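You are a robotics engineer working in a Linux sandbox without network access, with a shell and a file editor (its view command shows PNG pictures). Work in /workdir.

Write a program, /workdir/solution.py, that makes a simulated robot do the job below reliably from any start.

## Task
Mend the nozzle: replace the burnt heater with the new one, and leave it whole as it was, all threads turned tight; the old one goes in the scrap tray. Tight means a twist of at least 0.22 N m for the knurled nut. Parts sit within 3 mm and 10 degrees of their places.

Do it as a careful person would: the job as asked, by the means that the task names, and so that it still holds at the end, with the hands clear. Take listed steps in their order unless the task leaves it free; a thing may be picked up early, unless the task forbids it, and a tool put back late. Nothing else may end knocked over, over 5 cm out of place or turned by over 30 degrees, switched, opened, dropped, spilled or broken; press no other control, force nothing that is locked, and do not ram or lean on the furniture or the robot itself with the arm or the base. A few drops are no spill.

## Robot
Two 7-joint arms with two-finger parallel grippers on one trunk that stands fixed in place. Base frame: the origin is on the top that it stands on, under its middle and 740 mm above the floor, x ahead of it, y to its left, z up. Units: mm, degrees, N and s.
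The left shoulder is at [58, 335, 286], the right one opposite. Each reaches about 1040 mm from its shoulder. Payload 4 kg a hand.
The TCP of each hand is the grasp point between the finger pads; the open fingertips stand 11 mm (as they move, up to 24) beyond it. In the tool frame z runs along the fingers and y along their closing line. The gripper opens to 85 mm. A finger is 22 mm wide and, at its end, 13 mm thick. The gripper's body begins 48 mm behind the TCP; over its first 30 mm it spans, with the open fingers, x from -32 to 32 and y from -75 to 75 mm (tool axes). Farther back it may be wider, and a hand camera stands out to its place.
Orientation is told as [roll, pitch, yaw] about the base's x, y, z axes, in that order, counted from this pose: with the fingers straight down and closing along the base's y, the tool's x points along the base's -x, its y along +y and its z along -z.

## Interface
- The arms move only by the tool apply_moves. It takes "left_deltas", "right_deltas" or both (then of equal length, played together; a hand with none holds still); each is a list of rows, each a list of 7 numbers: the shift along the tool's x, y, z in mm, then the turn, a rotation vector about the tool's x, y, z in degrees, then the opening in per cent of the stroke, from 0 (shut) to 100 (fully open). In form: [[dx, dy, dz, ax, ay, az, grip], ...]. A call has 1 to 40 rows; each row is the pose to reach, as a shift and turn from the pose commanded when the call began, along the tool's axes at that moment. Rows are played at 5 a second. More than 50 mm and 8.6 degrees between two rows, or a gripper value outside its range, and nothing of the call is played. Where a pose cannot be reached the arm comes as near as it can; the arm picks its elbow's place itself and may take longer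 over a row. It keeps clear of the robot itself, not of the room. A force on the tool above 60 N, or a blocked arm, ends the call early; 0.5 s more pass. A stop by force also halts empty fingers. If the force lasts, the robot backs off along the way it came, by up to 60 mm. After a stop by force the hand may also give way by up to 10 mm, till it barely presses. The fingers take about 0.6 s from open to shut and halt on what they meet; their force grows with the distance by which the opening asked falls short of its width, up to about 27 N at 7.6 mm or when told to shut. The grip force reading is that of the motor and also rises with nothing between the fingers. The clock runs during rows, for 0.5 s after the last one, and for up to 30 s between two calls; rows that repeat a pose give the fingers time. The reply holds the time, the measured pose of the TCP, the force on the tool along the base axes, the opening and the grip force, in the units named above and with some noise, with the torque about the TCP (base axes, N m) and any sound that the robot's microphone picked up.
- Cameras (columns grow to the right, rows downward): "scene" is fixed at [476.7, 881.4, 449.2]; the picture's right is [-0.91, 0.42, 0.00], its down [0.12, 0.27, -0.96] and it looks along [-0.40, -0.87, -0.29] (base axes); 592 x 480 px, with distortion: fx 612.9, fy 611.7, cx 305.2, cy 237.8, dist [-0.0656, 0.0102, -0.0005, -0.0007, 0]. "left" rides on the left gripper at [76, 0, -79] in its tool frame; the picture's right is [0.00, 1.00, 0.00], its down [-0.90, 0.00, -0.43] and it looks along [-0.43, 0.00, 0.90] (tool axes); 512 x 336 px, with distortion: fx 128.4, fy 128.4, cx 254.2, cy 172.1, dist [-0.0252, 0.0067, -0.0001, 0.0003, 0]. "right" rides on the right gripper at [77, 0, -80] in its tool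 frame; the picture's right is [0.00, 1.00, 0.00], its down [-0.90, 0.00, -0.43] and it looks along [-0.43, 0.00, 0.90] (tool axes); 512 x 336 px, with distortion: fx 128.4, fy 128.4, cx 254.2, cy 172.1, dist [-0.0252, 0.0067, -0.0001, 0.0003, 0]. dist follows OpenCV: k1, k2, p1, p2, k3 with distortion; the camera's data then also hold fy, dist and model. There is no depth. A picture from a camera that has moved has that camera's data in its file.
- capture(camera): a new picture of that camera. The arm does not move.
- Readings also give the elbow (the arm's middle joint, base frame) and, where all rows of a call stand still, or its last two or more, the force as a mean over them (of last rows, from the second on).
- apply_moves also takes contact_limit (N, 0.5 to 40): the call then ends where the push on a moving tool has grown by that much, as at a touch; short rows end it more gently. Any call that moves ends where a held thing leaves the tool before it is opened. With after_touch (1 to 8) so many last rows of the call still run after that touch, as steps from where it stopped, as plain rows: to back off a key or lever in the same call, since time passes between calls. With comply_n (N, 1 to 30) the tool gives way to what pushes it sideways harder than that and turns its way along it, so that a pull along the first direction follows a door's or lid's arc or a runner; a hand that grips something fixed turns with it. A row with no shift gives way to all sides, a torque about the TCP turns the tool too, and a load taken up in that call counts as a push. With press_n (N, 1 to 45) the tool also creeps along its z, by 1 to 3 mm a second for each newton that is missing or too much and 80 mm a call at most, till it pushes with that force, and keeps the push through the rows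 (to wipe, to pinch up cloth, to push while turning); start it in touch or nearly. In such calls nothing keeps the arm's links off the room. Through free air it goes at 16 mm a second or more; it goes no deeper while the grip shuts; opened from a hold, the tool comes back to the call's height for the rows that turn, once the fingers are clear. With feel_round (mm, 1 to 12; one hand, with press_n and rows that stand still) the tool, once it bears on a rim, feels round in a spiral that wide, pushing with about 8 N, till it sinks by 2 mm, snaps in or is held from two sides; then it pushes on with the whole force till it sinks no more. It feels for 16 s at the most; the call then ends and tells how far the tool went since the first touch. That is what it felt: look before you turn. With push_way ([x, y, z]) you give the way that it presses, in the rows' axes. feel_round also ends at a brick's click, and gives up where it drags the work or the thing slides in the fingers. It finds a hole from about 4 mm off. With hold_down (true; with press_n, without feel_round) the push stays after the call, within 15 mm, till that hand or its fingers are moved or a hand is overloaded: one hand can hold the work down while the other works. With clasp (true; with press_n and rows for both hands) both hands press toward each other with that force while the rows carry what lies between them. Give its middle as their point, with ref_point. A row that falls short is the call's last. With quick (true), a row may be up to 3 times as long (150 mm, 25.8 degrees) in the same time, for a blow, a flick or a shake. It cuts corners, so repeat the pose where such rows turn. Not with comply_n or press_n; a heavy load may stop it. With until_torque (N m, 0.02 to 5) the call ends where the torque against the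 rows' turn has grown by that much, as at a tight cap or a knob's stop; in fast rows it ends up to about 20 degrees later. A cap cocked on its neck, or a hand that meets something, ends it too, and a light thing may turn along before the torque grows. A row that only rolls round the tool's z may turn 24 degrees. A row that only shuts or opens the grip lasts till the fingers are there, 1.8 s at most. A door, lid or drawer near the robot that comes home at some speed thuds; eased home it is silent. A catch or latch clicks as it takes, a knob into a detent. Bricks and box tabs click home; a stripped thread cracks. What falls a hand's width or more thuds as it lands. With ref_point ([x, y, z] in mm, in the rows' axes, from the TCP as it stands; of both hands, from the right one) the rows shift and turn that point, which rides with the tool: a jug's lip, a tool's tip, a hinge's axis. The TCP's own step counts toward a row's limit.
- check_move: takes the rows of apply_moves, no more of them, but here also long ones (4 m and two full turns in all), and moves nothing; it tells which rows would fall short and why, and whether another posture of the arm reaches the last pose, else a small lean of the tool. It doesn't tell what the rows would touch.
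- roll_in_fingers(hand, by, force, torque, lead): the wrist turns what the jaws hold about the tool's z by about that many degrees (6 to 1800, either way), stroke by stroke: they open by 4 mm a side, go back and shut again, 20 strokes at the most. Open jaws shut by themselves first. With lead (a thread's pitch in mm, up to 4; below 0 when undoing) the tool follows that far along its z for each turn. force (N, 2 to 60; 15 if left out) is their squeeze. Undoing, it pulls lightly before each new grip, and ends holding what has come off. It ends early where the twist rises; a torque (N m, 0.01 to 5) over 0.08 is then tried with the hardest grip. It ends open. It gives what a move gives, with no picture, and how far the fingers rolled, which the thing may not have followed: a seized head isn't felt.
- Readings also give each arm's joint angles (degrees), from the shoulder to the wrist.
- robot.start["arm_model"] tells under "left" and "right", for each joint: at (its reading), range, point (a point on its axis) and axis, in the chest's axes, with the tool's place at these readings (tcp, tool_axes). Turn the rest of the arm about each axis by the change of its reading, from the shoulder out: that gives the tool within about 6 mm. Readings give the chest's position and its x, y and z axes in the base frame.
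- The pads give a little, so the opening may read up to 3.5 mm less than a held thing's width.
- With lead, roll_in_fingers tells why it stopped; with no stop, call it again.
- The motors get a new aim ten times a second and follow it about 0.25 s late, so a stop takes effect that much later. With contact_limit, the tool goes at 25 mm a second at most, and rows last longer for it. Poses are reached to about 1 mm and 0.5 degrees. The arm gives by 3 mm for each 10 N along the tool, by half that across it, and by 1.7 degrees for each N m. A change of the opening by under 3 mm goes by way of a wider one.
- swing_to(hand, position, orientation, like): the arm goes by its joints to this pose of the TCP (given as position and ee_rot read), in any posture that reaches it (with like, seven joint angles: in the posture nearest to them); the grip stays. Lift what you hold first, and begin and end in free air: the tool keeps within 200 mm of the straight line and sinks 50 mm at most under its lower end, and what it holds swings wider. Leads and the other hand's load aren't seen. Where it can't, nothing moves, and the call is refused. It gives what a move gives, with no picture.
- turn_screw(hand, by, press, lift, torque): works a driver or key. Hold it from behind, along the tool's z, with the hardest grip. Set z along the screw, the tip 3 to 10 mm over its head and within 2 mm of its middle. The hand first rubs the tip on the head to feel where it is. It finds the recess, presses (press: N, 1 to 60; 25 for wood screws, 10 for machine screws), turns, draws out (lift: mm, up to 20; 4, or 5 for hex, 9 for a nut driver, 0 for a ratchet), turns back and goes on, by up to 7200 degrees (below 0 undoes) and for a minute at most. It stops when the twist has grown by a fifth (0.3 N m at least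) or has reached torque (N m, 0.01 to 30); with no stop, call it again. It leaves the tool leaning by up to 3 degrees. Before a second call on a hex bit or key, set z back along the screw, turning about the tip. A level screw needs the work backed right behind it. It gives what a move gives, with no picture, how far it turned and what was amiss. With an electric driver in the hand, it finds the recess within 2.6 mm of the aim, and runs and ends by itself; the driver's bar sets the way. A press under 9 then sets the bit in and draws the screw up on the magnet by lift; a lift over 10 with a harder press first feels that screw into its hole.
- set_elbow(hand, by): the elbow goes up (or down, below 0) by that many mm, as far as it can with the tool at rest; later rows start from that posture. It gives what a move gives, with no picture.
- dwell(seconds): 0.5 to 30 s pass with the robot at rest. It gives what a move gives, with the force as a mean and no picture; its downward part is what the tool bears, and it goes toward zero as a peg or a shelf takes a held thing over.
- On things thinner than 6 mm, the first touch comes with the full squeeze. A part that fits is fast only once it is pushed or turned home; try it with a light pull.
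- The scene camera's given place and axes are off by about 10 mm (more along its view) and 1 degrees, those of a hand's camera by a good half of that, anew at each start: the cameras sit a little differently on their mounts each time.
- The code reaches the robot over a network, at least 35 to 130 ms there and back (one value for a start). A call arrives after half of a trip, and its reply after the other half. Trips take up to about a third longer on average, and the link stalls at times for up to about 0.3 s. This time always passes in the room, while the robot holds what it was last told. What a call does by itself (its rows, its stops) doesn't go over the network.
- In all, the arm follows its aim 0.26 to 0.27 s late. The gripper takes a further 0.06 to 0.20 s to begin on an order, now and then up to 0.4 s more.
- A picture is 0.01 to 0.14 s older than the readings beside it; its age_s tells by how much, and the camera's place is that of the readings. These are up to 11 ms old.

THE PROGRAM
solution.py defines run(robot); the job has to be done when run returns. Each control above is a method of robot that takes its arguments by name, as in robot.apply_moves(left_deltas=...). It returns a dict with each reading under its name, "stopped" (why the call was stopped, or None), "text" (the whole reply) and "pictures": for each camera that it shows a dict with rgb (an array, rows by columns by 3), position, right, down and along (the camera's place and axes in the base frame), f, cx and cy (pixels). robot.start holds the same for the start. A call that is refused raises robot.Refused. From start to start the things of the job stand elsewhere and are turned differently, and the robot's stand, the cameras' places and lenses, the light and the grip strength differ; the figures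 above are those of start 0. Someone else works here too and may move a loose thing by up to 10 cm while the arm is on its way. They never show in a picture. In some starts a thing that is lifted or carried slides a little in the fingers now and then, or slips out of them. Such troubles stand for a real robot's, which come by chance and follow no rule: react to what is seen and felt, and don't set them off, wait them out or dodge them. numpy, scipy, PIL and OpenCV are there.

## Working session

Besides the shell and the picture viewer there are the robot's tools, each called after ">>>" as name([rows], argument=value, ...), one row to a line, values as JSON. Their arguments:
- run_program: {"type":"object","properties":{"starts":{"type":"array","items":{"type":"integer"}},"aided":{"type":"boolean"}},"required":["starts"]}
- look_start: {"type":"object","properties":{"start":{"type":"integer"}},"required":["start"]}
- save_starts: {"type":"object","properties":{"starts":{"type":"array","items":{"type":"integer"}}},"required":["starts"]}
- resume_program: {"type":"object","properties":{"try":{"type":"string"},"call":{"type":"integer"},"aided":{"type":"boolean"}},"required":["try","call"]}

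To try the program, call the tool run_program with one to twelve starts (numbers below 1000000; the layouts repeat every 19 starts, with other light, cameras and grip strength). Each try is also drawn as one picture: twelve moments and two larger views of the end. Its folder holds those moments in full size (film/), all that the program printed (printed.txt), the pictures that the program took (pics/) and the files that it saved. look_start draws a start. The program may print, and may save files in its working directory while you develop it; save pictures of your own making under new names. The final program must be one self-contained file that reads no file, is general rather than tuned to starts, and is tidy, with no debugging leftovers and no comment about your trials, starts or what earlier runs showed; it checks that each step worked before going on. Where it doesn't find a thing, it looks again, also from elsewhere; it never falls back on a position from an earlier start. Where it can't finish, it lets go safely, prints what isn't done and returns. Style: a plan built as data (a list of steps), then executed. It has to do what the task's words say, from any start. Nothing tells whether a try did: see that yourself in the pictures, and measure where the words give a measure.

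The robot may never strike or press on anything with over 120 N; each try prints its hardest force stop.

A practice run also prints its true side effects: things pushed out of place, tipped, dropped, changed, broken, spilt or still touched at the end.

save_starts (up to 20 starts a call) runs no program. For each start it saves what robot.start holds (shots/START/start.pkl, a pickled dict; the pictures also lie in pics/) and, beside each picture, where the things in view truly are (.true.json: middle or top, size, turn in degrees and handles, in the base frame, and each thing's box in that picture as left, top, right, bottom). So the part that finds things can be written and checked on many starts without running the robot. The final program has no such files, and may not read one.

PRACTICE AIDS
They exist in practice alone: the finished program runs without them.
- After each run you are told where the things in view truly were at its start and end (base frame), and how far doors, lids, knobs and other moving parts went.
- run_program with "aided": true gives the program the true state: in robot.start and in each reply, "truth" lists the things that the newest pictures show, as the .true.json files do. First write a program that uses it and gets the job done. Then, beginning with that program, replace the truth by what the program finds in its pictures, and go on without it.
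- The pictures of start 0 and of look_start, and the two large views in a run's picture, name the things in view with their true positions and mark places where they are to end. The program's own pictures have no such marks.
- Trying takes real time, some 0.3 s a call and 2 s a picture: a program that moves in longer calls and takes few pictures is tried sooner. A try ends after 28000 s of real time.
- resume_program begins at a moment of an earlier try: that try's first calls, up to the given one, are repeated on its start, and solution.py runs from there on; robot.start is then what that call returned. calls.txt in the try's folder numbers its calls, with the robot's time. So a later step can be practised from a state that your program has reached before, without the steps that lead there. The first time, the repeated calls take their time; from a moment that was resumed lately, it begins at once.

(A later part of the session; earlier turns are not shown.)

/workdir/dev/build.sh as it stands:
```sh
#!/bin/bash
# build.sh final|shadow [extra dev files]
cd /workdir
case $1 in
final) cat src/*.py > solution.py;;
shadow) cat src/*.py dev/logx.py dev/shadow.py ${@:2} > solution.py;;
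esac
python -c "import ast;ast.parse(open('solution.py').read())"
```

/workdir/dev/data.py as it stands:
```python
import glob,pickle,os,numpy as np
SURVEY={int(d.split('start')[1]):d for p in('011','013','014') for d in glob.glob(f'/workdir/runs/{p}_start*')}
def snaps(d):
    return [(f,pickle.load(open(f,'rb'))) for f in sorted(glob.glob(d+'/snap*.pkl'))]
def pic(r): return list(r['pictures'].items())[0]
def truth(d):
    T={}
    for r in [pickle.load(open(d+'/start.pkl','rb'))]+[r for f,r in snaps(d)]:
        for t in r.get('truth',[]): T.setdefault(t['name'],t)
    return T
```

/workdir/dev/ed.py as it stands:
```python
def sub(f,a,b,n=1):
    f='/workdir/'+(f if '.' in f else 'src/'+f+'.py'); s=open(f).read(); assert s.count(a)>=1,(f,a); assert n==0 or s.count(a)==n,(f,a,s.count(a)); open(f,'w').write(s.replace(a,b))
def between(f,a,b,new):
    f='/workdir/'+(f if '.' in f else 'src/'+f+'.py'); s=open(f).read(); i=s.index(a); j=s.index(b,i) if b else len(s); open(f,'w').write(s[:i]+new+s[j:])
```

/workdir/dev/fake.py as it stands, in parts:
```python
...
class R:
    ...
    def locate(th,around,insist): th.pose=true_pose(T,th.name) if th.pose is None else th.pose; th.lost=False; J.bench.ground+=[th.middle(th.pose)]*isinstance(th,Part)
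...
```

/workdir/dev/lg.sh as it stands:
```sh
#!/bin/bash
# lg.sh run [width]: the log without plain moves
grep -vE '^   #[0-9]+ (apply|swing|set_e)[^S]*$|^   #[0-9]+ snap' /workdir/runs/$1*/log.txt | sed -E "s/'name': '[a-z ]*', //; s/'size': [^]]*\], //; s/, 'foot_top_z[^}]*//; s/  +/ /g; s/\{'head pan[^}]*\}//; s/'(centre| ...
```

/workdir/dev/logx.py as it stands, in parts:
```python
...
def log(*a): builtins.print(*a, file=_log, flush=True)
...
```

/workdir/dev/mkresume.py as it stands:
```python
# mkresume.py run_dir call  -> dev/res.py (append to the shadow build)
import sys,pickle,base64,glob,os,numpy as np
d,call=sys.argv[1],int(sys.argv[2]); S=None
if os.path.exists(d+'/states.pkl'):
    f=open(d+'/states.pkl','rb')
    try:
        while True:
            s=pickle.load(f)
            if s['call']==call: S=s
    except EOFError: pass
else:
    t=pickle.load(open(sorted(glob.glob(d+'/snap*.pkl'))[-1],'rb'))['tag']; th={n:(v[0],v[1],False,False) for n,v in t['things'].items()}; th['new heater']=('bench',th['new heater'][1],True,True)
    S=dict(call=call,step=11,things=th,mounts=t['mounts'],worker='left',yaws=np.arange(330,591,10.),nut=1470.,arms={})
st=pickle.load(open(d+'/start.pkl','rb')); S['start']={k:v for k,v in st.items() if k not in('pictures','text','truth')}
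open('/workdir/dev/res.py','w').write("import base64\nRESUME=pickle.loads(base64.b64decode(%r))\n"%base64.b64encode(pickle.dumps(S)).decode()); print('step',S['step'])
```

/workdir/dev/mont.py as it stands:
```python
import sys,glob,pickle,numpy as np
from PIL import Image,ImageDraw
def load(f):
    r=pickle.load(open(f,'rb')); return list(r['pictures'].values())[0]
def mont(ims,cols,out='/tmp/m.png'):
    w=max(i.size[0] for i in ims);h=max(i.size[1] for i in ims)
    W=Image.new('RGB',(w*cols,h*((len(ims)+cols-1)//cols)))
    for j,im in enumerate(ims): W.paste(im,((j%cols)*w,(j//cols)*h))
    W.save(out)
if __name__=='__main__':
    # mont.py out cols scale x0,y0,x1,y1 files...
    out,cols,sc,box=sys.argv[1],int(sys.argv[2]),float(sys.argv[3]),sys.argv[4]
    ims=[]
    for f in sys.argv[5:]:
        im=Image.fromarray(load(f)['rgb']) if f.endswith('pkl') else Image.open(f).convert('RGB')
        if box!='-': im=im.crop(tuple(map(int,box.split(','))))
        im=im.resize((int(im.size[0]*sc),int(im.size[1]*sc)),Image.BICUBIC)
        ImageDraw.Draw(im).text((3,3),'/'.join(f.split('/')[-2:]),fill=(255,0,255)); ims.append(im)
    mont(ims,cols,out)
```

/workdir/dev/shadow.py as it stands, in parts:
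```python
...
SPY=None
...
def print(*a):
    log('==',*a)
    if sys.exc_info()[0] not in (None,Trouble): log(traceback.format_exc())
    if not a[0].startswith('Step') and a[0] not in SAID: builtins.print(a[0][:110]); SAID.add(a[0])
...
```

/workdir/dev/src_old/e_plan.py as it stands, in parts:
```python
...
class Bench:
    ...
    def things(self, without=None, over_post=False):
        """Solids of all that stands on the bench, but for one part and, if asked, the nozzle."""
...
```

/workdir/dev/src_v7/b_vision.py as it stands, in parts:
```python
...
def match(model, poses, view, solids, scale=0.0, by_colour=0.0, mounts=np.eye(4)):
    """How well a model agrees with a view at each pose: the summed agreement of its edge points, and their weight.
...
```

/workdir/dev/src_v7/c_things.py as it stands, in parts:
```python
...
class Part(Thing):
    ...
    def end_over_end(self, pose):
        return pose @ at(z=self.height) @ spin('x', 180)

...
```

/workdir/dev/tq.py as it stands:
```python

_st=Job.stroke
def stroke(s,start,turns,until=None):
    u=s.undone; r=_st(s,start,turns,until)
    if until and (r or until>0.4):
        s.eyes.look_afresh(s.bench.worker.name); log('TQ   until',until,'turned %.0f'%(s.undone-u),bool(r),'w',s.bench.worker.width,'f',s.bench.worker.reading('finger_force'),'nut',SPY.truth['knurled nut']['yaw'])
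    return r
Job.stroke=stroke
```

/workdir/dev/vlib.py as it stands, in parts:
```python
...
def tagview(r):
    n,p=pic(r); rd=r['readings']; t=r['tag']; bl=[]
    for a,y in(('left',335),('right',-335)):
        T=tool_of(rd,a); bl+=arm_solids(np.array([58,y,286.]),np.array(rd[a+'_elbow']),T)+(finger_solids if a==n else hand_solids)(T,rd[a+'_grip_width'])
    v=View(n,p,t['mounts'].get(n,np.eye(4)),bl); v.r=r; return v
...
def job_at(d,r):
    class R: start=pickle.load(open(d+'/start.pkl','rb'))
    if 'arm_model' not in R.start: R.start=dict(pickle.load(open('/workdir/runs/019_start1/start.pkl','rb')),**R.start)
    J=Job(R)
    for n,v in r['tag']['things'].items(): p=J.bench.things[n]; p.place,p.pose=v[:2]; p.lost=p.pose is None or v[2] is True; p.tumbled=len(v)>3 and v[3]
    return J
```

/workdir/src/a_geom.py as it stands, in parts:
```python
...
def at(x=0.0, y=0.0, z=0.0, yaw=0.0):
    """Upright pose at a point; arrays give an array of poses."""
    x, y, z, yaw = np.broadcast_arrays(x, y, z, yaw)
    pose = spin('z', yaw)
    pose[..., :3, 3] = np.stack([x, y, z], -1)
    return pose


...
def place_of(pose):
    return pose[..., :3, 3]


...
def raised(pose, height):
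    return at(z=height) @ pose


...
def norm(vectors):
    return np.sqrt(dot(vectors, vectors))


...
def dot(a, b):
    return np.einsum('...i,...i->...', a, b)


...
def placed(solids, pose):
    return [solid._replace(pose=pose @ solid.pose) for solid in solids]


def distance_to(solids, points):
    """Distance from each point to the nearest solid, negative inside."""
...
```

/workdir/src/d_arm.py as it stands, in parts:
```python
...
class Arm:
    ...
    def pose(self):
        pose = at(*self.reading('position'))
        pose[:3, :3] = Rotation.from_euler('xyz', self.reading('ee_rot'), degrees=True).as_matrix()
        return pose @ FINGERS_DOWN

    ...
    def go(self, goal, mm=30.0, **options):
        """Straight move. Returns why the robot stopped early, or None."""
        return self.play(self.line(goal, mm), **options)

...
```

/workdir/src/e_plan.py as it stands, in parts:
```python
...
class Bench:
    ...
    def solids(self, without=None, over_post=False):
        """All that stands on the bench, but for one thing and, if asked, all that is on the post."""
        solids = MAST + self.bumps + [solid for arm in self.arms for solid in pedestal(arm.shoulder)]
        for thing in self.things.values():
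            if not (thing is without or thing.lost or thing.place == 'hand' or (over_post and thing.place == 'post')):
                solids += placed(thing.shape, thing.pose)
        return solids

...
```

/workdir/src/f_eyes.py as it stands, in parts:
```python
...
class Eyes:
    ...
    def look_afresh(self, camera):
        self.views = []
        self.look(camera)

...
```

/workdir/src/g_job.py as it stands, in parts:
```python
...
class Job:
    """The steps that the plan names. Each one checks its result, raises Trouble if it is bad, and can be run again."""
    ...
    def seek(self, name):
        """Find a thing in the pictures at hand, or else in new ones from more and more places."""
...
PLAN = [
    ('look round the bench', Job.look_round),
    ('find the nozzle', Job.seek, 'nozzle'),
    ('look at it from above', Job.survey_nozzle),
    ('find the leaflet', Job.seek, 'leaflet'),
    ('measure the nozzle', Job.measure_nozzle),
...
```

```bash
cd /workdir && for s in 233 15; do echo ---$s; bash dev/lg.sh 047_start$s 220 | awk '/Step 9/{f=1} f' | grep -v '^ *[0-9]* *check ' | head -70; done
```

```text
---233
== Step 9: flip.
NUT {[266, -233, 8], 86, 0}
confirm True nut at [ 265.7 -232.8 0. ] err [-0.3 0.2 -0.5] yaw 4.0 tilt 0.0/0 moved [-1.2 0.4 0. ] [0.57]
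DROP -4.393596763562499 [170.3 -29.3 70. 160. -70. ]
locate nut lost hand glimpse=[146.1 -18.6 18.5] [0.58, 0.58, 0.5]
locate nut FALLEN mid=[146. -18.4 18.5] axis=[-0.92, 0.4, 0] truth={[146, -19, 19], -114, 90} bench glimpse=[146. -18.4 18.5] [0.55, 0.55, 0.38]
NUT {[146, -19, 19], -114, 90}
== Trouble: .
Traceback (most recent call last):
 File "solution.py", line 1664, in attempt
 step(job, *arguments)
 ~~~~^^^^^^^^^^^^^^^^^
 File "solution.py", line 1815, in flip
 ti=next(i for i in (6,5,3) if sc[i].max()>-500); yi=np.argmax(sc[ti])
StopIteration

NUT {[146, -19, 19], -114, 90}
== Trouble: .
Traceback (most recent call last):
 File "solution.py", line 1664, in attempt
 step(job, *arguments)
 ~~~~^^^^^^^^^^^^^^^^^
 File "solution.py", line 1815, in flip
 ti=next(i for i in (6,5,3) if sc[i].max()>-500); yi=np.argmax(sc[ti])
StopIteration

NUT {[146, -19, 19], -114, 90}
== Trouble: .
Traceback (most recent call last):
 File "solution.py", line 1664, in attempt
 step(job, *arguments)
 ~~~~^^^^^^^^^^^^^^^^^
 File "solution.py", line 1815, in flip
 ti=next(i for i in (6,5,3) if sc[i].max()>-500); yi=np.argmax(sc[ti])
StopIteration

NUT {[146, -19, 19], -114, 90}
== Trouble: .
Traceback (most recent call last):
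 File "solution.py", line 1664, in attempt
 step(job, *arguments)
 ~~~~^^^^^^^^^^^^^^^^^
 File "solution.py", line 1815, in flip
 ti=next(i for i in (6,5,3) if sc[i].max()>-500); yi=np.argmax(sc[ti])
StopIteration

locate nut lost bench glimpse=[ 277.1 -124.9 18.5] [0.38, 0.38, 0.38]
locate nut lost bench glimpse=[ 286.1 -133.3 18.5] [0.32, 0.34, 0.23]
locate nut FALLEN mid=[ 312.4 -142.6 18.5] axis=[-0.15, 0.99, 0] truth={[146, -19, 19], -114, 90} bench glimpse=[ 312.4 -142.6 18.5] [0.4, 0.37, 0.41]
NUT {[146, -19, 19], -114, 90}
== Trouble: .
Traceback (most recent call last):
 File "solution.py", line 1664, in attempt
 step(job, *arguments)
 ~~~~^^^^^^^^^^^^^^^^^
 File "solution.py", line 1815, in flip
 ti=next(i for i in (6,5,3) if sc[i].max()>-500); yi=np.argmax(sc[ti])
StopIteration

NUT {[146, -19, 19], -114, 90}
== Trouble: .
Traceback (most recent call last):
 File "solution.py", line 1664, in attempt
 step(job, *arguments)
 ~~~~^^^^^^^^^^^^^^^^^
 File "solution.py", line 1815, in flip
 ti=next(i for i in (6,5,3) if sc[i].max()>-500); yi=np.argmax(sc[ti])
StopIteration

NUT {[146, -19, 19], -114, 90}
---15
== Step 9: flip.
NUT {[157, -220, 8], 126, 0}
confirm True nut at [ 156.8 -220.3 0. ] err [-0.2 -0.3 -0.5] yaw 4.0 tilt 0.0/0 moved [-0.5 -0.1 0. ] [0.63]
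DROP -4.393596763562499 [ 24.6 -136.3 70. -0. -70. ]
== Trouble: the left arm did not get there: there is no clear way.
NUT {[157, -220, 79], 126, 0}
confirm True nut at [ 157.9 -220.3 0. ] err [ 0.9 -0.3 -70.5] yaw 4.0 tilt 0.0/0 moved [ 1.1 -0. 0. ] [0.32]
DROP -4.393596763562499 [ 24.6 -136.3 70. -0. -70. ]
== Trouble: the left arm did not get there: there is no clear way.
NUT {[158, -220, 79], 126, 0}
confirm True nut at [ 159.2 -219.6 0. ] err [ 1.2 0.4 -70.5] yaw 4.0 tilt 0.0/0 moved [1.3 0.7 0. ] [0.32]
DROP -4.393596763562499 [ 24.6 -136.3 70. -0. -70. ]
== Trouble: the left arm did not get there: there is no clear way.
NUT {[159, -220, 79], 126, 0}
confirm True nut at [ 159.8 -217.6 0. ] err [ 0.8 1.4 -70.5] yaw 4.0 tilt 0.0/0 moved [0.5 1.9 0. ] [0.32]
DROP -4.393596763562499 [ 24.6 -136.3 70. -0. -70. ]
== Trouble: the left arm did not get there: there is no clear way.
move_from_hand left bench score 28 put [ 175.6 -258.8 27.4 -20. 30. ]
check_hold nut at [ 169.3 -255.2 70.5] err [ 0.3 -0.2 -1. ] yaw 4.1 tilt 0.3/0 change [ 0. 0. 0. -0. -0. -0.] [0.59, 0.61]
 #102 apply l t277/402 p[175.2 -258.8 26.4] r[0.3 30.0 -19.8] T0.01 w36.9 q[58 78 -41 38 16 89 122] STOP 20: touch 
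lower nut above -1.0
confirm True nut at [ 168.3 -256.3 0. ] err [ 0.3 -0.3 -0.5] yaw 4.0 tilt 0.0/0 moved [-0.3 -0. 0. ] [0.62]
NUT {[168, -256, 8], 126, 0}
confirm True nut at [ 167.9 -256.4 0. ] err [-0.1 -0.4 -0.5] yaw 4.0 tilt 0.0/0 moved [-0.4 -0.2 0. ] [0.61]
DROP -4.393596763562499 [ 24.6 -136.3 70. -0. -70. ]
== Trouble: the left arm did not get there: there is no clear way.
NUT {[168, -256, 77], 125, 0}
confirm True nut at [ 169.6 -256.9 0. ] err [ 1.6 -0.9 -69.5] yaw 5.0 tilt 0.0/0 moved [ 1.7 -0.4 0. ] [0.31]
DROP -4.393596763562499 [ 24.6 -136.3 70. -0. -70. ]
== Trouble: the left arm did not get there: there is no clear way.
NUT {[169, -256, 77], 125, 0}
confirm True nut at [ 171.1 -256.7 0. ] err [ 2.1 -0.7 -69.5] yaw 5.0 tilt 0.0/0 moved [1.4 0.1 0. ] [0.31]
DROP -4.393596763562499 [ 24.6 -136.3 70. -0. -70. ]
== Trouble: the left arm did not get there: there is no clear way.
NUT {[171, -256, 78], 125, 0}
confirm False nut at [ 171.1 -256.7 0. ] err [ 0.1 -0.7 -70.5] yaw -65.0 tilt 0.0/0 moved [0. 0. 0.] [0.26]
== Trouble: the nut is not where it was.
move_from_hand left bench score 28 put [ 173.8 -250.1 27.7 50. 30. ]
check_hold nut at [ 168.9 -256.2 70.8] err [-0.1 -0.2 0.3] yaw 4.9 tilt 0.3/0 change [ 0. -0. 0. -0. -0. -0.] [0.5, 0.52]
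 #145 apply l t369/539 p[174.3 -250.2 27.5] r[0.0 30.3 50] T0.01 w36.6 q[43 58 -37 93 7 23 62] STOP 21: touch 
lower nut above -0.2
confirm True nut at [ 169.1 -257.2 0. ] err [ 0.1 -1.2 -0.5] yaw 5.0 tilt 0.0/0 moved [ 0.5 -1. 0. ] [0.56]
NUT {[169, -256, 8], -165, 0}
confirm True nut at [ 169.1 -256.6 0. ] err [ 0.1 -0.6 -0.5] yaw 5.0 tilt 0.0/0 moved [-0. 0.6 0. ] [0.62]
DROP -4.393596763562499 [ 24.6 -136.3 70. -0. -70. ]
== Trouble: the left arm did not get there: there is no clear way.
NUT {[169, -257, 78], -165, 0}
confirm True nut at [ 171. -254.2 0. ] err [ 2. 2.8 -70.5] yaw 5.0 tilt 0.0/0 moved [1.9 2.4 0. ] [0.32]
DROP -4.393596763562499 [ 24.6 -136.3 70. -0. -70. ]
== Trouble: the left arm did not get there: there is no clear way.
NUT {[171, -254, 78], -165, 0}
confirm False nut at [ 171. -254.2 0. ] err [ -1. -0.2 -70.5] yaw -65.0 tilt 0.0/0 moved [0. 0. 0.] [0.26]
== Trouble: the nut is not where it was.
locate nut lost hand glimpse=[ 152.7 -241.4 18.5] [0.43, 0.31, 0.35]
locate nut FALLEN mid=[ 46.5 -178.7 30.5] axis=[-0.3, 0.95, 0] truth={[159, -224, 97], 115, 45} bench glimpse=[ 46.5 -178.7 30.5] [0.36, 0.43, 0.27]
NUT {[159, -224, 97], 115, 45}
== Trouble: the left arm did not get there: there is no clear way.
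next_move left bench score 24 put [ 156.6 -220.3 24.7 -130. -0. ]
move_from_hand left bench score 27 put [ 175.4 -258.7 27.5 -20. 30. ]
check_hold nut at [ 168.6 -256. 71.3] err [-0.4 -0. -0.2] yaw 4.2 tilt 0.2/0 change [ 0. 0. 0. 0. -0. 0.] [0.59, 0.58]
 #186 apply l t472/754 p[175.1 -258.2 27] r[-0.1 30.2 -19.8] T0.00 w36.9 q[59 76 -33 39 8 87 125] STOP 20: touch 
lower nut above -0.5
locate nut lost bench glimpse=[ 164.7 -236.8 6.9] [0.51, 0.51, 0.49]
locate nut lost bench glimpse=[ 169.5 -256.1 6.9] [0.34, 0.36, 0.35]
locate nut at [ 169.3 -256.1 0. ] err [ 1.3 -0.1 -0.5] yaw 4.0 tilt 0.0/0 bench glimpse=[ 169.3 -256.1 6.9] [0.48, 0.48, 0.3]
NUT {[168, -256, 8], -164, 0}
confirm True nut at [ 168.4 -256.1 0. ] err [ 0.4 -0.1 -0.5] yaw 4.0 tilt 0.0/0 moved [-1. 0. 0.] [0.63]
DROP -4.393596763562499 [ 24.6 -136.3 70. -0. -70. ]
== Trouble: the left arm did not get there: there is no clear way.
NUT {[168, -256, 78], -164, 0}
```

```bash
cd /workdir && cat src/b_vision.py | sed -n 95,224p; grep -n -A14 '^DROP' runs/047_start233/log.txt | cut -c1-150 | head -30
```

```text
    rim = [(side[:, 0] + share * side[:, 1]) * half for side in sides for share in np.linspace(-0.8, 0.8, count)]
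    return Prism(pose @ at(*(low + half)[:2], low[2]), np.array(rim), sides[..., 0].repeat(count, 0), 2 * half[2], colour)


def edges(prism, eyes):
    """For each eye: points on a prism's edges, unit steps outwards across the sight, and the edges' kinds.

    The kind is the number of faces seen at the edge: 0 for a hidden one, 1 on the outline and 2 inside it.
    A prism without height is a shape on a surface, seen from above only.
    """
    eyes = eyes[:, None]
    side_seen = (dot(eyes - prism.rim, prism.normals) > 0).astype(int) * bool(prism.height)
    along = np.cross(UP, prism.normals)
    pieces = [(prism.rim + prism.height * UP, along, side_seen + (eyes[..., 2] > prism.height))]
    if prism.height:
        pieces.append((prism.rim, along, side_seen + (eyes[..., 2] < 0)))
    radius = norm(prism.rim)
    if np.ptp(radius) < 0.01 and prism.height > 20:
        distance = np.maximum(norm(eyes[..., :2]), radius[0])
        turn = np.arctan2(eyes[..., 1], eyes[..., 0]) + np.repeat([1, -1], 5) * np.arccos(radius[0] / distance)
        flanks = radius[0] * np.stack([np.cos(turn), np.sin(turn), 0 * turn], -1)
        pieces.append((flanks + np.tile(np.linspace(0.1, 0.9, 5), 2)[:, None] * prism.height * UP, UP,
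                       (distance > radius[0] + 9) + np.zeros(10, int)))
    kinds = np.hstack([kind for *_, kind in pieces])
    points, along = (np.hstack([np.broadcast_to(piece[k], piece[2].shape + (3,)) for piece in pieces]) for k in (0, 1))
    across = unit(np.cross(points - eyes, along))
    return points, across * np.sign(dot(across, points - prism.height / 2 * UP))[..., None], kinds


def match(model, poses, view, solids, scale=0.0, by_colour=0.0, mounts=np.eye(4)):
    """How well a model agrees with a view at each pose: the summed agreement of its edge points, and their weight.

    Each point compares the picture a step (scale, in mm) inside the edge with that a step outside,
    by plain contrast and, to the share by_colour, by the prism's colour. Solids hide points as for the first pose.
    """
    total = weight = np.zeros(len(poses))
    solids = solids + placed(model.hiding, poses[0]) + view.blockers
    for prism in model.prisms:
        to_camera = np.linalg.inv(view.frame @ mounts) @ poses @ prism.pose
        eyes = place_of(np.linalg.inv(to_camera))
        points, outward, kinds = edges(prism, eyes)
        if not kinds.any():
            continue
        step = outward * np.maximum(scale, 0.8 * to_camera[:, 2, 3] / view.picture['f'])[:, None, None]
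        inner, outer = view.pixels(carry(to_camera, points - step)), view.pixels(carry(to_camera, points + step))
        first = poses[0] @ prism.pose
        weights = np.array([0, 1, 0.5 * (1 - by_colour)])[kinds] * outer[2]
        weights *= in_sight(carry(first, eyes[:1]), carry(first, points[0]), solids)
        contrast = norm(sample(view.rgb, inner) - sample(view.rgb, outer))
        agreement = contrast / (contrast + 0.25)
        if prism.colour and by_colour:
            tint = sample(view.maps[prism.colour], inner) - sample(view.maps[prism.colour], outer)
            agreement += by_colour * (kinds == 1) * (np.clip(tint, -1, 1) - agreement)
        total, weight = total + np.sum(weights * agreement, -1), weight + np.sum(weights, -1)
    return np.array([total, weight])


def climb(score, spread, rounds, count):
    """Search for the best offsets by sampling ever more narrowly round the best ones so far.

    score(offsets, progress) rates the rows of offsets; the first row is the present guess.
    """
    chance, mean, cover = np.random.default_rng(0), np.zeros(len(spread)), np.diag(np.square(spread))
    weights = np.log((count // 4 + 1) / np.arange(1, count // 4 + 1))
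    weights /= weights.sum()
    for progress in np.linspace(0, 1, rounds):
        steps = chance.multivariate_normal(0 * mean, cover, count // 2)
        steps = np.vstack([0 * mean, steps, -steps])
        best = steps[np.argsort(-score(mean + steps, progress))[:len(weights)]]
        mean, cover = mean + weights @ best, 0.3 * cover + 0.7 * (weights * best.T) @ best
    return mean


def fit(model, pose, views, solids, doubt, about, mount_doubt=(0,) * 6):
    """Refine a pose, and the mount of the views' camera. Returns both.

    The doubts tell how far each may be off, as a shift and a turn: the pose in the frame given as about.
    """
    spread = np.r_[doubt, mount_doubt].astype(float)
    free = np.count_nonzero(spread)

    def moved(offsets):
        return about @ twist(offsets[..., :6]) @ np.linalg.inv(about) @ pose, twist(offsets[..., 6:])

    def score(offsets, progress):
        poses, mounts = moved(offsets)
        scale = 1.2 * max(*doubt[:3], *mount_doubt[:3]) * max(0, 1 - 2 * progress) ** 1.5
        by_colour = float(np.interp(progress, (0.3, 0.6), (0.8, 0)))
        agreement = sum(match(model, poses, view, solids, scale, by_colour, mounts)[0] for view in views)
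        return agreement - 0.25 * np.sum(np.square(offsets / np.maximum(spread, 1e-3)), -1)

    return moved(climb(score, spread, 8 + 3 * free, 22 * free))


def rating(model, pose, views, solids, mount=np.eye(4)):
    """How clearly the views show a model at a pose, from 0 to 1; it counts for less when little is in sight."""
    total, weight = sum(match(model, pose[None], view, solids, 1.5, 0.5, mount) for view in views)[:, 0]
    return total / (weight + 6)


def find(model, stances, views, solids, floor, origin, reach, comb_at=None):
    """Search within reach of an origin for a model that rests in one of the stances. Returns its rating and pose.

    It is tried at patches of its colour and, if a point comb_at is given, everywhere round that.
    floor tells the height of the ground at a point.
    """
    body = model.prisms[0]
    size, middles = norm(body.rim).mean(), place_of(stances @ body.pose @ at(z=body.height / 2))
    shifts = size / 4 * np.array([(x, y, 0) for x in (0, -1, 1, -2, 2) for y in (0, -1, 1, -2, 2)])

    def free(points):
        return [point for point in points if distance_to(solids, point + floor(point) * UP) > 0]

    hints = []
    if body.colour:
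        hints += free(blobs(views, body.colour, size, np.r_[origin[:2], middles[0, 2]], reach)[:40])[:10]
    if comb_at is not None:
        grid = 1.25 * size * np.array([(x, y, 0) for x in range(-9, 10) for y in range(-9, 10)])
        hints += free(np.r_[comb_at[:2], middles[0, 2]] + grid[norm(grid) < 160])
    guesses, recent = [], views if comb_at is None else views[-3:]
    for hint in hints:
        poses = np.concatenate(at(*(hint + shifts[:, None] - middles).T[:2], floor(hint)) @ stances[:, None])
        totals = sum(match(model, poses, view, solids, size / 5, 0.8)[0] for view in recent)
        guesses.append((totals.max(), poses[np.argmax(totals)]))
    found = [(0.0, None)]
    for _, pose in sorted(guesses, key=lambda guess: -guess[0])[:3]:
        middle = at(*place_of(pose @ body.pose @ at(z=body.height / 2)))
        pose, _ = fit(model, pose, views, solids, (size / 6, size / 6, 0, 0, 0, 7 * (len(stances) > 1)), middle)
        found.append((rating(model, pose, views, solids), pose))
    return max(found, key=lambda guess: guess[0])
96:DROP -4.393596763562499 [170.3 -29.3  70.  160.  -70. ]
97-   #74 apply l t229/309 p[170.4 -28.5 139.6] r[0.5 -69.8 159.6] F[-0.5 -0.6 -1.1] T-0.01 w36.1 q[49 64 -3 72 -28 108 -23]  
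98-   #75 apply l t232/315 p[170.7 -30.3 72.4] r[1.0 -68.4 159.1] F[-2.6 0.8 5.7] T-0.03 w36.1 q[49 70 -2 70 -27 102 -20]  
99-   #76 apply l t234/318 p[170.8 -30.3 72.2] r[0.9 -68.2 159.2] F[0.1 0.07 -0.04] T-0.01 w60.6 q[49 70 -2 70 -27 102 -20]  
100-   #77 apply l t235/319 p[169.6 -28.8 140.5] r[-0.1 -69.6 160.1] F[1.0 -0.2 0.0] T0.00 w60.6 q[48 64 -3 72 -28 108 -24]  
101-   #78 apply l t237/321 p[169.6 -28.8 139.5] r[-0.5 -69.9 160.6] F[-0.26 -0.02 -0.06] T-0.03 w0.0 q[48 64 -3 72 -28 108 -24]  
102-   #79 apply l t239/322 p[169.6 -28.8 139.5] r[-0.5 -69.9 160.6] F[-0.05 -0.2 0.33] T0.02 w72.2 q[48 64 -3 72 -28 108 -24]  
103-   #80 snap015_left
104-locate nut lost hand glimpse=[146.1 -18.6  18.5] [0.58, 0.58, 0.5] 3.9s
105-   #82 apply l t250/339 p[146.3 -18.6 118.3] r[-0.2 -0.1 0.0] F[0.17 -0.15 -0.24] T0.02 w65.4 q[52 27 -32 118 22 41 82]  
106-   #83 snap016_left
107-locate nut FALLEN mid=[146.  -18.4  18.5] axis=[-0.92, 0.4, 0.0] truth={'name': 'knurled nut', 'centre': [146.0, -19.0, 19.0], 'size': [37.0, 37.0
108-NUT {'name': 'knurled nut', 'centre': [146.0, -19.0, 19.0], 'size': [37.0, 37.0, 15.0], 'yaw': -114.0, 'tilt': 90, 'foot_top_z': [-7.0, 44.0]}
109-== Trouble: .
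110-Traceback (most recent call last):
```

```bash
cd /workdir && export OMP_NUM_THREADS=1 && cat dev/vlib.py; cat dev/vt.py | head -40; grep -n -e snap -e '^locate' runs/047_start233/log.txt | tail -14 | cut -c1-150
```

```text
import sys,time; sys.path.insert(0,'/workdir/dev')
from data import *
from mont import mont
from PIL import Image,ImageDraw
import os
for n in('a_geom','b_vision','c_things','d_arm','e_plan','f_eyes','g_job'):
    if os.path.exists(f'/workdir/src/{n}.py'): exec(compile(open(f'/workdir/src/{n}.py').read(),n,'exec'))
np.set_printoptions(suppress=True,precision=2,linewidth=200)
def tool_of(rd,n):
    P=at(*rd[n+'_position']); P[:3,:3]=Rotation.from_euler('xyz',rd[n+'_ee_rot'],degrees=True).as_matrix(); return P@FINGERS_DOWN
def fingers(tool,w):
    tip=fingertip(w); out=[block(tool,(-32,-70,-80),(32,70,-48))]
    for s in(0,180): out+=[block(tool@spin('z',s),(-13,w/2-1,tip-45),(13,w/2+15,tip+2)),block(tool@spin('z',s),(-21,w/2+3,-60),(21,w/2+35,tip-36))]
    return out
def mkview(r,mount=np.eye(4)):
    n,p=pic(r); rd=r['readings']; bl=[]
    if n!='scene': bl=fingers(tool_of(rd,n),rd[n+'_grip_width'])
    v=View(n,p,mount,bl); v.r=r; return v
def draw(M,pose,view,solids=[],half=45,sc=4,text=''):
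    model=M.prisms; frame=view.frame; solids=solids+placed(M.hiding,pose)+MAST
    T=np.linalg.inv(frame)@pose; u,v,_=view.pixels(carry(T@model[-1].pose,[(0,0,model[-1].height/2)])); 
    u2,v2,_=view.pixels(carry(T@model[0].pose,[(0,0,model[0].height/2)])); x0,y0=int((u[0]+u2[0])/2-half),int((v[0]+v2[0])/2-half)
    im=Image.fromarray(view.picture['rgb']).crop((x0,y0,x0+2*half,y0+2*half)).resize((2*half*sc,)*2,Image.BICUBIC); d=ImageDraw.Draw(im)
    for pr in model:
        Tc=T@pr.pose; e=place_of(np.linalg.inv(Tc))[None]; P,o,k=edges(pr,e); ok=k[0]>0
        if solids: ok&=in_sight(place_of(frame),carry(pose@pr.pose,P[0]),solids+view.blockers)
        u,v,_=view.pixels(carry(Tc,P[0]))
        for a,b,kk in zip(u[ok],v[ok],k[0][ok]):
            a,b=(a+.5-x0)*sc,(b+.5-y0)*sc; d.ellipse([a-1.2,b-1.2,a+1.2,b+1.2],fill=(0,255,0) if kk==1 else (0,255,255))
    d.text((2,2),text,fill=(255,0,255)); return im
def true_post(T):
    n=T['knurled nut']; return at(*n['centre'][:2],0,n['yaw']-90)
def tagview(r):
    n,p=pic(r); rd=r['readings']; t=r['tag']; bl=[]
    for a,y in(('left',335),('right',-335)):
        T=tool_of(rd,a); bl+=arm_solids(np.array([58,y,286.]),np.array(rd[a+'_elbow']),T)+(finger_solids if a==n else hand_solids)(T,rd[a+'_grip_width'])
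    v=View(n,p,t['mounts'].get(n,np.eye(4)),bl); v.r=r; return v
TN={'nut':'knurled nut','ring':'clamp ring','guard':'heat guard','burnt heater':'burnt heater','new heater':'heater','scrap tray':'scrap tray','leaflet':'leaflet','nozzle':'knurled nut'}
def tpose(t,th): return at(*t['centre'],t['yaw']-90)@at(-11.5*(th.key=='plug'),0,-th.height/2)
def crop_at(v,p,half=40,size=300,text=''):
    u,w,_=v.pixels(carry(np.linalg.inv(v.frame),[p])); x0,y0=int(u[0]-half),int(w[0]-half)
    im=Image.fromarray(v.picture['rgb']).crop((x0,y0,x0+2*half,y0+2*half)).resize((size,size),Image.BICUBIC); ImageDraw.Draw(im).text((2,2),text,fill=(255,0,255)); return im
def job_at(d,r):
    class R: start=pickle.load(open(d+'/start.pkl','rb'))
    if 'arm_model' not in R.start: R.start=dict(pickle.load(open('/workdir/runs/019_start1/start.pkl','rb')),**R.start)
    J=Job(R)
    for n,v in r['tag']['things'].items(): p=J.bench.things[n]; p.place,p.pose=v[:2]; p.lost=p.pose is None or v[2] is True; p.tumbled=len(v)>3 and v[3]
    return J
exec(open('/workdir/dev/vlib.py').read())
O=at()
NOZ=Model([box_prism((-50,-60,0),(50,60,12),'blue'),round_prism(25.8,110,118.6,'red',36)],[drum(O,29,12,50),drum(O,25.5,50,118),drum(O,18.5,119,135),drum(O,11,135,152),block(O,(-44,-14,44),(44,14,70))])
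TR=Model([box_prism((-75,-60,0),(75,60,30),'red')],[])
LB=spin('x',90-28)
LF=Model([box_prism((65,18,0),(188,125,0),'blue',LB),box_prism((-210,0,0),(210,297,0),'white',LB,9)],[])
HT=Model([round_prism(20.5,0,50,'yellow'),round_prism(15.5,50,50,'',16)],[])
ROB=MAST+pedestal(np.array([58,335,286.]))+pedestal(np.array([58,-335,286.]))
def prep(s):
    S=snaps(SURVEY[s]); V=[mkview(r) for f,r in S]; k=[v.camera for v in V].index('scene'); T=truth(SURVEY[s]); P=true_post(T)
    r,F=find(NOZ,at(yaw=np.arange(0,180,15)),V[:k+1],ROB,np.zeros(3),600)
    W=V[k+1:]; F,m=fit(NOZ,F,W,ROB,(6,6,0,0,0,3),F,(3.5,3.5,3.5,.4,.4,.4))
    for v in V:
        if v.camera==W[0].camera: v.frame=v.frame@m
    return V,W,T,P,F,r,m
def load(s):
    S=snaps(SURVEY[s]); V=[mkview(r) for f,r in S]; k=[v.camera for v in V].index('scene'); T=truth(SURVEY[s]); P=true_post(T); F,m=pickle.load(open(f'/tmp/cal{s}.pkl','rb')); W=V[k+1:]
    for v in V:
        if v.camera==W[0].camera: v.frame=v.frame@m
    if abs(step_between(P,F)[5])>90: F=F@at(yaw=180)
    return V,W,T,F
FORK=Model([box_prism((26,-13,44),(42,13,66),'')],NOZ.hiding[:4])
PL=Model([box_prism((23,-8,3),(37,8,19),'white',count=4)],[drum(O,20.5,0,50)])
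def scan(M,P,views,sol,th,bc=0.5,step=4):
    ys=np.arange(0,360,step); R=np.array([sum(match(M,(P@at(yaw=y))[None],v,sol,1.5,bc) for v in views)[:,0] for y in ys])
    ev=R[:,0]-th*R[:,1]; k=np.argmax(ev); far=np.abs(wrap(ys-ys[k]))>30
    return ys[k],ev[k],ev[far].max(),R[k]
157:   #94 snap019_left
158:locate nut FALLEN mid=[ 312.4 -142.6   18.5] axis=[-0.15, 0.99, 0.0] truth={'name': 'knurled nut', 'centre': [146.0, -19.0, 19.0], 'size': [37.0, 
201:   #98 snap020_scene
202:locate nut lost bench glimpse=[ 277.5 -125.2   18.5] [0.38, 0.39, 0.36] 3.7s
205:   #102 snap021_left
206:locate nut lost bench glimpse=[146.6 -18.2  18.5] [0.38, 0.34, 0.29] 6.4s
208:   #105 snap022_left
209:locate nut FALLEN mid=[146.7 -18.6  18.5] axis=[-0.91, 0.41, 0.0] truth={'name': 'knurled nut', 'centre': [146.0, -19.0, 19.0], 'size': [37.0, 37.
244:   #133 snap023_scene
245:locate nut lost bench glimpse=[ 277.4 -125.2   18.5] [0.38, 0.38, 0.39] 3.8s
248:   #137 snap024_left
249:locate nut lost bench glimpse=[146.2 -18.2  18.5] [0.37, 0.35, 0.29] 11.3s
251:   #140 snap025_left
252:locate nut FALLEN mid=[146.9 -18.9  18.5] axis=[-0.92, 0.39, -0.0] truth={'name': 'knurled nut', 'centre': [146.0, -19.0, 19.0], 'size': [37.0, 37
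```

```bash
cd /workdir && export OMP_NUM_THREADS=1 && cat > dev/t.py <<'E'
exec(open('/workdir/dev/ed.py').read())
sub('b_vision','''    size, middles = norm(body.rim).mean(), place_of(stances @ body.pose @ at(z=body.height / 2))
    shifts = size / 4 * np.array([(x, y, 0) for x in (0, -1, 1, -2, 2) for y in (0, -1, 1, -2, 2)])
''','''    size, to_middle = norm(body.rim).mean(), body.pose @ at(z=body.height / 2)
    middles = place_of(stances @ to_middle)
    shifts = size / 4 * np.array([(x, y, 0) for x in (0, -1, 1, -2, 2) for y in (0, -1, 1, -2, 2)])
''')
sub('b_vision','''        totals = sum(match(model, poses, view, solids, size / 5, 0.8)[0] for view in recent)
''','''        totals = sum(match(model, poses, view, solids, size / 5, 0.8)[0] for view in recent)
        totals *= distance_to(solids, place_of(poses @ to_middle)) > min(size, body.height) / 3
''')
sub('b_vision','''        middle = at(*place_of(pose @ body.pose @ at(z=body.height / 2)))
''','''        middle = at(*place_of(pose @ to_middle))
''')
sub('e_plan','''        for thing in self.things.values():
            if not (thing is without or thing.lost or thing.place == 'hand' or (over_post and thing.place == 'post')):
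                solids += placed(thing.shape, thing.pose)
''','''        left_out = ['hand'] + ['post'] * over_post + ['tray'] * self.tray.lost
        for thing in self.things.values():
            if not (thing is without or thing.lost or thing.place in left_out):
                solids += placed(thing.shape, thing.pose)
''')
E
python dev/t.py; grep -n 'lost *=\|lost |=' src/*.py; cat > dev/t.py <<'E'
exec(open('/workdir/dev/vlib.py').read())
d='/workdir/runs/047_start233'; S=snaps(d); views=[]
for f,r in S:
    if r['tag']['fresh']: views=[]
    views.append(tagview(r))
    if r['tag']['things']['nut'][2] and r['tag']['things']['nut'][1] is not None:
        J=job_at(d,r); J.eyes.views=views; n=J.nut
        g=J.eyes.locate(n,place_of(n.pose)*(1,1,0),False); print(f[-18:],g,n.lost)
E
python dev/t.py
```

```text
src/c_things.py:19:        self.pose, self.lost = None, True
src/f_eyes.py:147:            thing.pose, thing.lost = (pose, False) if grade > thing.clarity else (last, True)
src/f_eyes.py:160:            thing.pose, thing.place, thing.lost = pose, place, False
src/g_job.py:86:            thing.lost |= thing.fallen
src/g_job.py:143:            part.pose, part.lost = self.bench.seat(part), False
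src/g_job.py:149:            thing.lost = True
src/g_job.py:200:            part.lost = True
3/snap015_left.pkl [146.09 -18.59  18.5 ] True
3/snap016_left.pkl [146.04 -18.38  18.5 ] False
/snap017_scene.pkl [ 277.13 -124.88   18.5 ] True
3/snap018_left.pkl [146.33 -18.43  18.5 ] True
3/snap019_left.pkl [146.51 -18.53  18.5 ] True
/snap020_scene.pkl [ 277.5  -125.23   18.5 ] True
3/snap021_left.pkl [146.58 -18.23  18.5 ] True
3/snap022_left.pkl [146.66 -18.64  18.5 ] False
/snap023_scene.pkl [ 277.44 -125.18   18.5 ] True
3/snap024_left.pkl [146.17 -18.16  18.5 ] True
3/snap025_left.pkl [146.43 -19.28  18.5 ] False
```

```bash
cd /workdir && python dev/mkresume.py runs/047_start233 79 && cat > dev/p8.py <<'E'

def flip(J):
    nut=J.nut; nut.lost=True; nut.tumbled=True; J.eyes.look_afresh('left'); J.seek('nut')
    t=SPY.truth['knurled nut']; log('NUT',t)
    a=np.radians(t['yaw']+90)
    if nut.fallen and dot(nut.pose[:2,2],[np.cos(a),np.sin(a)])>0: nut.pose=nut.end_over_end(nut.pose)
def check(J):
    arm=J.bench.worker; J.eyes.look_afresh(arm.name); log('NUT',SPY.truth['knurled nut'])
_st2=Job.stroke
def stroke(s,start,turns,until=None):
    r=_st2(s,start,turns,until)
    if until and s.undone>700: check(s)
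    if s.undone<-300: check(s); log('PULL',s.bench.worker.go(raised(s.bench.worker.aim,8),2,contact_limit=5)); check(s); raise SystemExit
    return r
Job.stroke=stroke
PLAN[8:]=[('flip',flip),('screw',Job.screw_on),('check',check),('w',Job.withdraw)]
PATIENCE=400
E
bash dev/build.sh shadow dev/res.py dev/tq.py dev/p8.py
```

```text
step 8
```

>>> resume_program(try="047_start233", call=79, aided=true)

```text
start 233: the program ran to its end; ended at 469 s after 88 calls; force stops 0; side effects: none; picture: runs/048_start233/film.png
truly, at the start (base frame, mm): heater middle [317.0, -137.0, 25.0], turned 57.0 degrees; heat guard middle [170.0, -150.0, 80.0], turned -90.0 degrees; clamp ring middle [170.0, -150.0, 115.0], turned -90.0 degrees; knurled nut middle [170.0, -150.0, 126.0], turned -90.0 degrees; burnt heater middle [158.0, -150.0, 75.0], turned -90.0 degrees; scrap tray top [150.0, 130.0, 4.0], turned -93.0 degrees; leaflet middle [519.0, -203.0, 133.0], turned -83.0 degrees
truly, at the end (base frame, mm): heater middle [318.0, -137.0, 25.0], turned 57.0 degrees; heat guard middle [170.0, -150.0, 80.0], turned -90.0 degrees; clamp ring middle [170.0, -150.0, 114.0], turned -90.0 degrees; knurled nut middle [170.0, -150.0, 126.0], turned -148.0 degrees; burnt heater middle [158.0, -150.0, 75.0], turned -90.0 degrees; scrap tray top [150.0, 130.0, 4.0], turned -93.0 degrees
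Trouble: the nut did not come up: stopped in row 7 (left hand): the held thing left the tool; the commanded po
The nozzle is mended.
```

```bash
cd /workdir && bash dev/lg.sh 048_start233 200 | grep -v '^ *[0-9]* *check ' | head -70
```

```text
== Step 1: look round the bench.
== Step 2: find the nozzle.
== Step 3: look at it from above.
== Step 4: find the leaflet.
== Step 5: measure the nozzle.
== Step 6: find the scrap tray.
== Step 7: find the new heater.
== Step 8: unscrew the nut and set it aside.
== Step 9: flip.
locate nut lost hand glimpse=[118.7 -9.5 6.9] [0.61, 0.61, 0.61]
locate nut at [119.7 -10. 0. ] err [-0.3 1. -0.5] yaw 34.1 tilt 0.0/0 bench glimpse=[119.7 -10. 6.9] [0.65, 0.65, 0.39]
NUT {[120, -11, 8], -144, 0}
== Step 10: screw.
next_move left bench score 9 put [ 271. -235.5 26.8 150. -15. ]
confirm True nut at [120.5 -10.1 0. ] err [ 0.5 0.9 -0.5] yaw 34.1 tilt 0.0/0 moved [ 0.8 -0.1 0. ] [0.61]
 #91 apply l t279/64 p[123.3 -12.6 96.3] r[0.0 -15.0 150.1] T-0.03 w0.0 q[74 31 4 112 -16 50 -28] STOP 7: the held thing left the tool 
== Trouble: the nut did not come up: stopped in row 7 (left hand): the held thing left the tool; the commanded pose is now the measured one.
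locate nut lost hand glimpse=[122.2 -8.8 6.9] [0.62, 0.62, 0.39]
locate nut at [122.2 -8.7 0. ] err [ 0.2 0.3 -0.5] yaw 23.2 tilt 0.0/0 bench glimpse=[122.2 -8.7 6.9] [0.67, 0.67, 0.4]
next_move left bench score 10 put [ 271. -235.5 26.8 150. -15. ]
confirm True nut at [122.5 -8.7 0. ] err [ 0.5 0.3 -0.5] yaw 23.2 tilt 0.0/0 moved [ 0.3 -0. 0. ] [0.61]
check_hold nut at [ 266.2 -233.9 70.7] err [0.2 0.1 0.2] yaw 23.3 tilt 0.2/0 change [ 0. 0. 0. -0. 0. -0.] [0.46, 0.46]
 #109 apply l t329/140 p[270.2 -235.6 26.4] r[0.2 -14.9 150] T-0.01 w36.1 q[68 65 7 50 -15 78 -29] STOP 20: touch 
lower nut above -0.2
confirm True nut at [ 266.8 -233.1 0. ] err [ 0.8 -0.1 -0.5] yaw 23.2 tilt 0.0/0 moved [ 0. -0. 0.] [0.57]
next_move left post score 25 put [ 170.6 -149.3 149.8 120. -0. ]
confirm True nut at [ 267.3 -233.5 0. ] err [ 1.3 -0.5 -0.5] yaw 23.2 tilt 0.0/0 moved [ 0.4 -0.3 0. ] [0.56]
check_hold nut at [ 170.5 -149.8 163.4] err [ 0.5 0.2 -0.1] yaw 24.3 tilt 0.1/0 change [0. 0. 0. 0. 0. 0.] [0.51, 0.52]
 #124 apply l t348/170 p[171.4 -149.2 159.4] r[-0.2 0.1 120.1] T0.02 w35.9 q[80 33 4 90 -2 57 -15] STOP 9: touch 
lower nut above 9.8
 #125 apply l t352/176 p[170.1 -150.3 149.7] r[-0.2 0.2 120.2] T0.00 w35.5 q[80 34 4 91 -2 56 -15] STOP 3: it sank and bears again or is held from two sides {'the left tool went since the first touch'
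 #126 apply l t353/178 p[170.1 -150.3 149.7] r[-0.2 0.2 120.2] T0.02 w35.5 q[80 34 4 91 -2 56 -15] STOP 4: touch 
lower nut above 0.1
stroke undone 1290 False
NUT {[170, -150, 132], 46, 0}
stroke undone 1109 False
NUT {[170, -150, 131], -133, 0}
stroke undone 928 False
NUT {[170, -150, 130], 47, 0}
stroke undone 748 False
NUT {[170, -150, 129], -133, 0}
stroke undone 567 False
stroke undone 387 False
stroke undone 207 False
stroke undone 29 False
 #152 apply l t443/324 p[171.2 -150.1 144.5] r[0.2 -0.1 169.6] T-0.11 w35.9 q[109 43 54 92 -38 65 -34] STOP 9: the torque grew by the amount asked 
stroke undone 8 True
TQ until 0.3 turned -20 True w 35.9 f 34.3 nut -144.0
 #155 apply l t447/333 p[170.2 -149.9 143.4] r[0.2 -0.1 -170.6] T-0.20 w36.6 q[110 44 58 93 -40 66 -52] STOP 3: the torque grew by the amount asked 
stroke undone 8 True
TQ until 0.5 turned -1 True w 36.6 f 34.5 nut -146.0
 #158 apply l t451/342 p[170.5 -149.8 143.3] r[0.2 -0.1 -170] T0.00 w36.6 q[110 44 58 93 -40 66 -53] STOP 3: the torque grew by the amount asked 
stroke undone 8 True
TQ until 0.5 turned 0 True w 36.6 f 35.1 nut -147.0
 #161 apply l t454/351 p[170.5 -149.7 144] r[0.3 -0.1 -170.6] T-0.16 w36.6 q[110 44 58 93 -40 66 -52] STOP 3: the torque grew by the amount asked 
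stroke undone 7 True
TQ until 0.3 turned -1 True w 36.6 f 34.9 nut -148.0
== Step 11: check.
NUT {[170, -150, 126], -148, 0}
== Step 12: w.
== The nozzle is mended.
```

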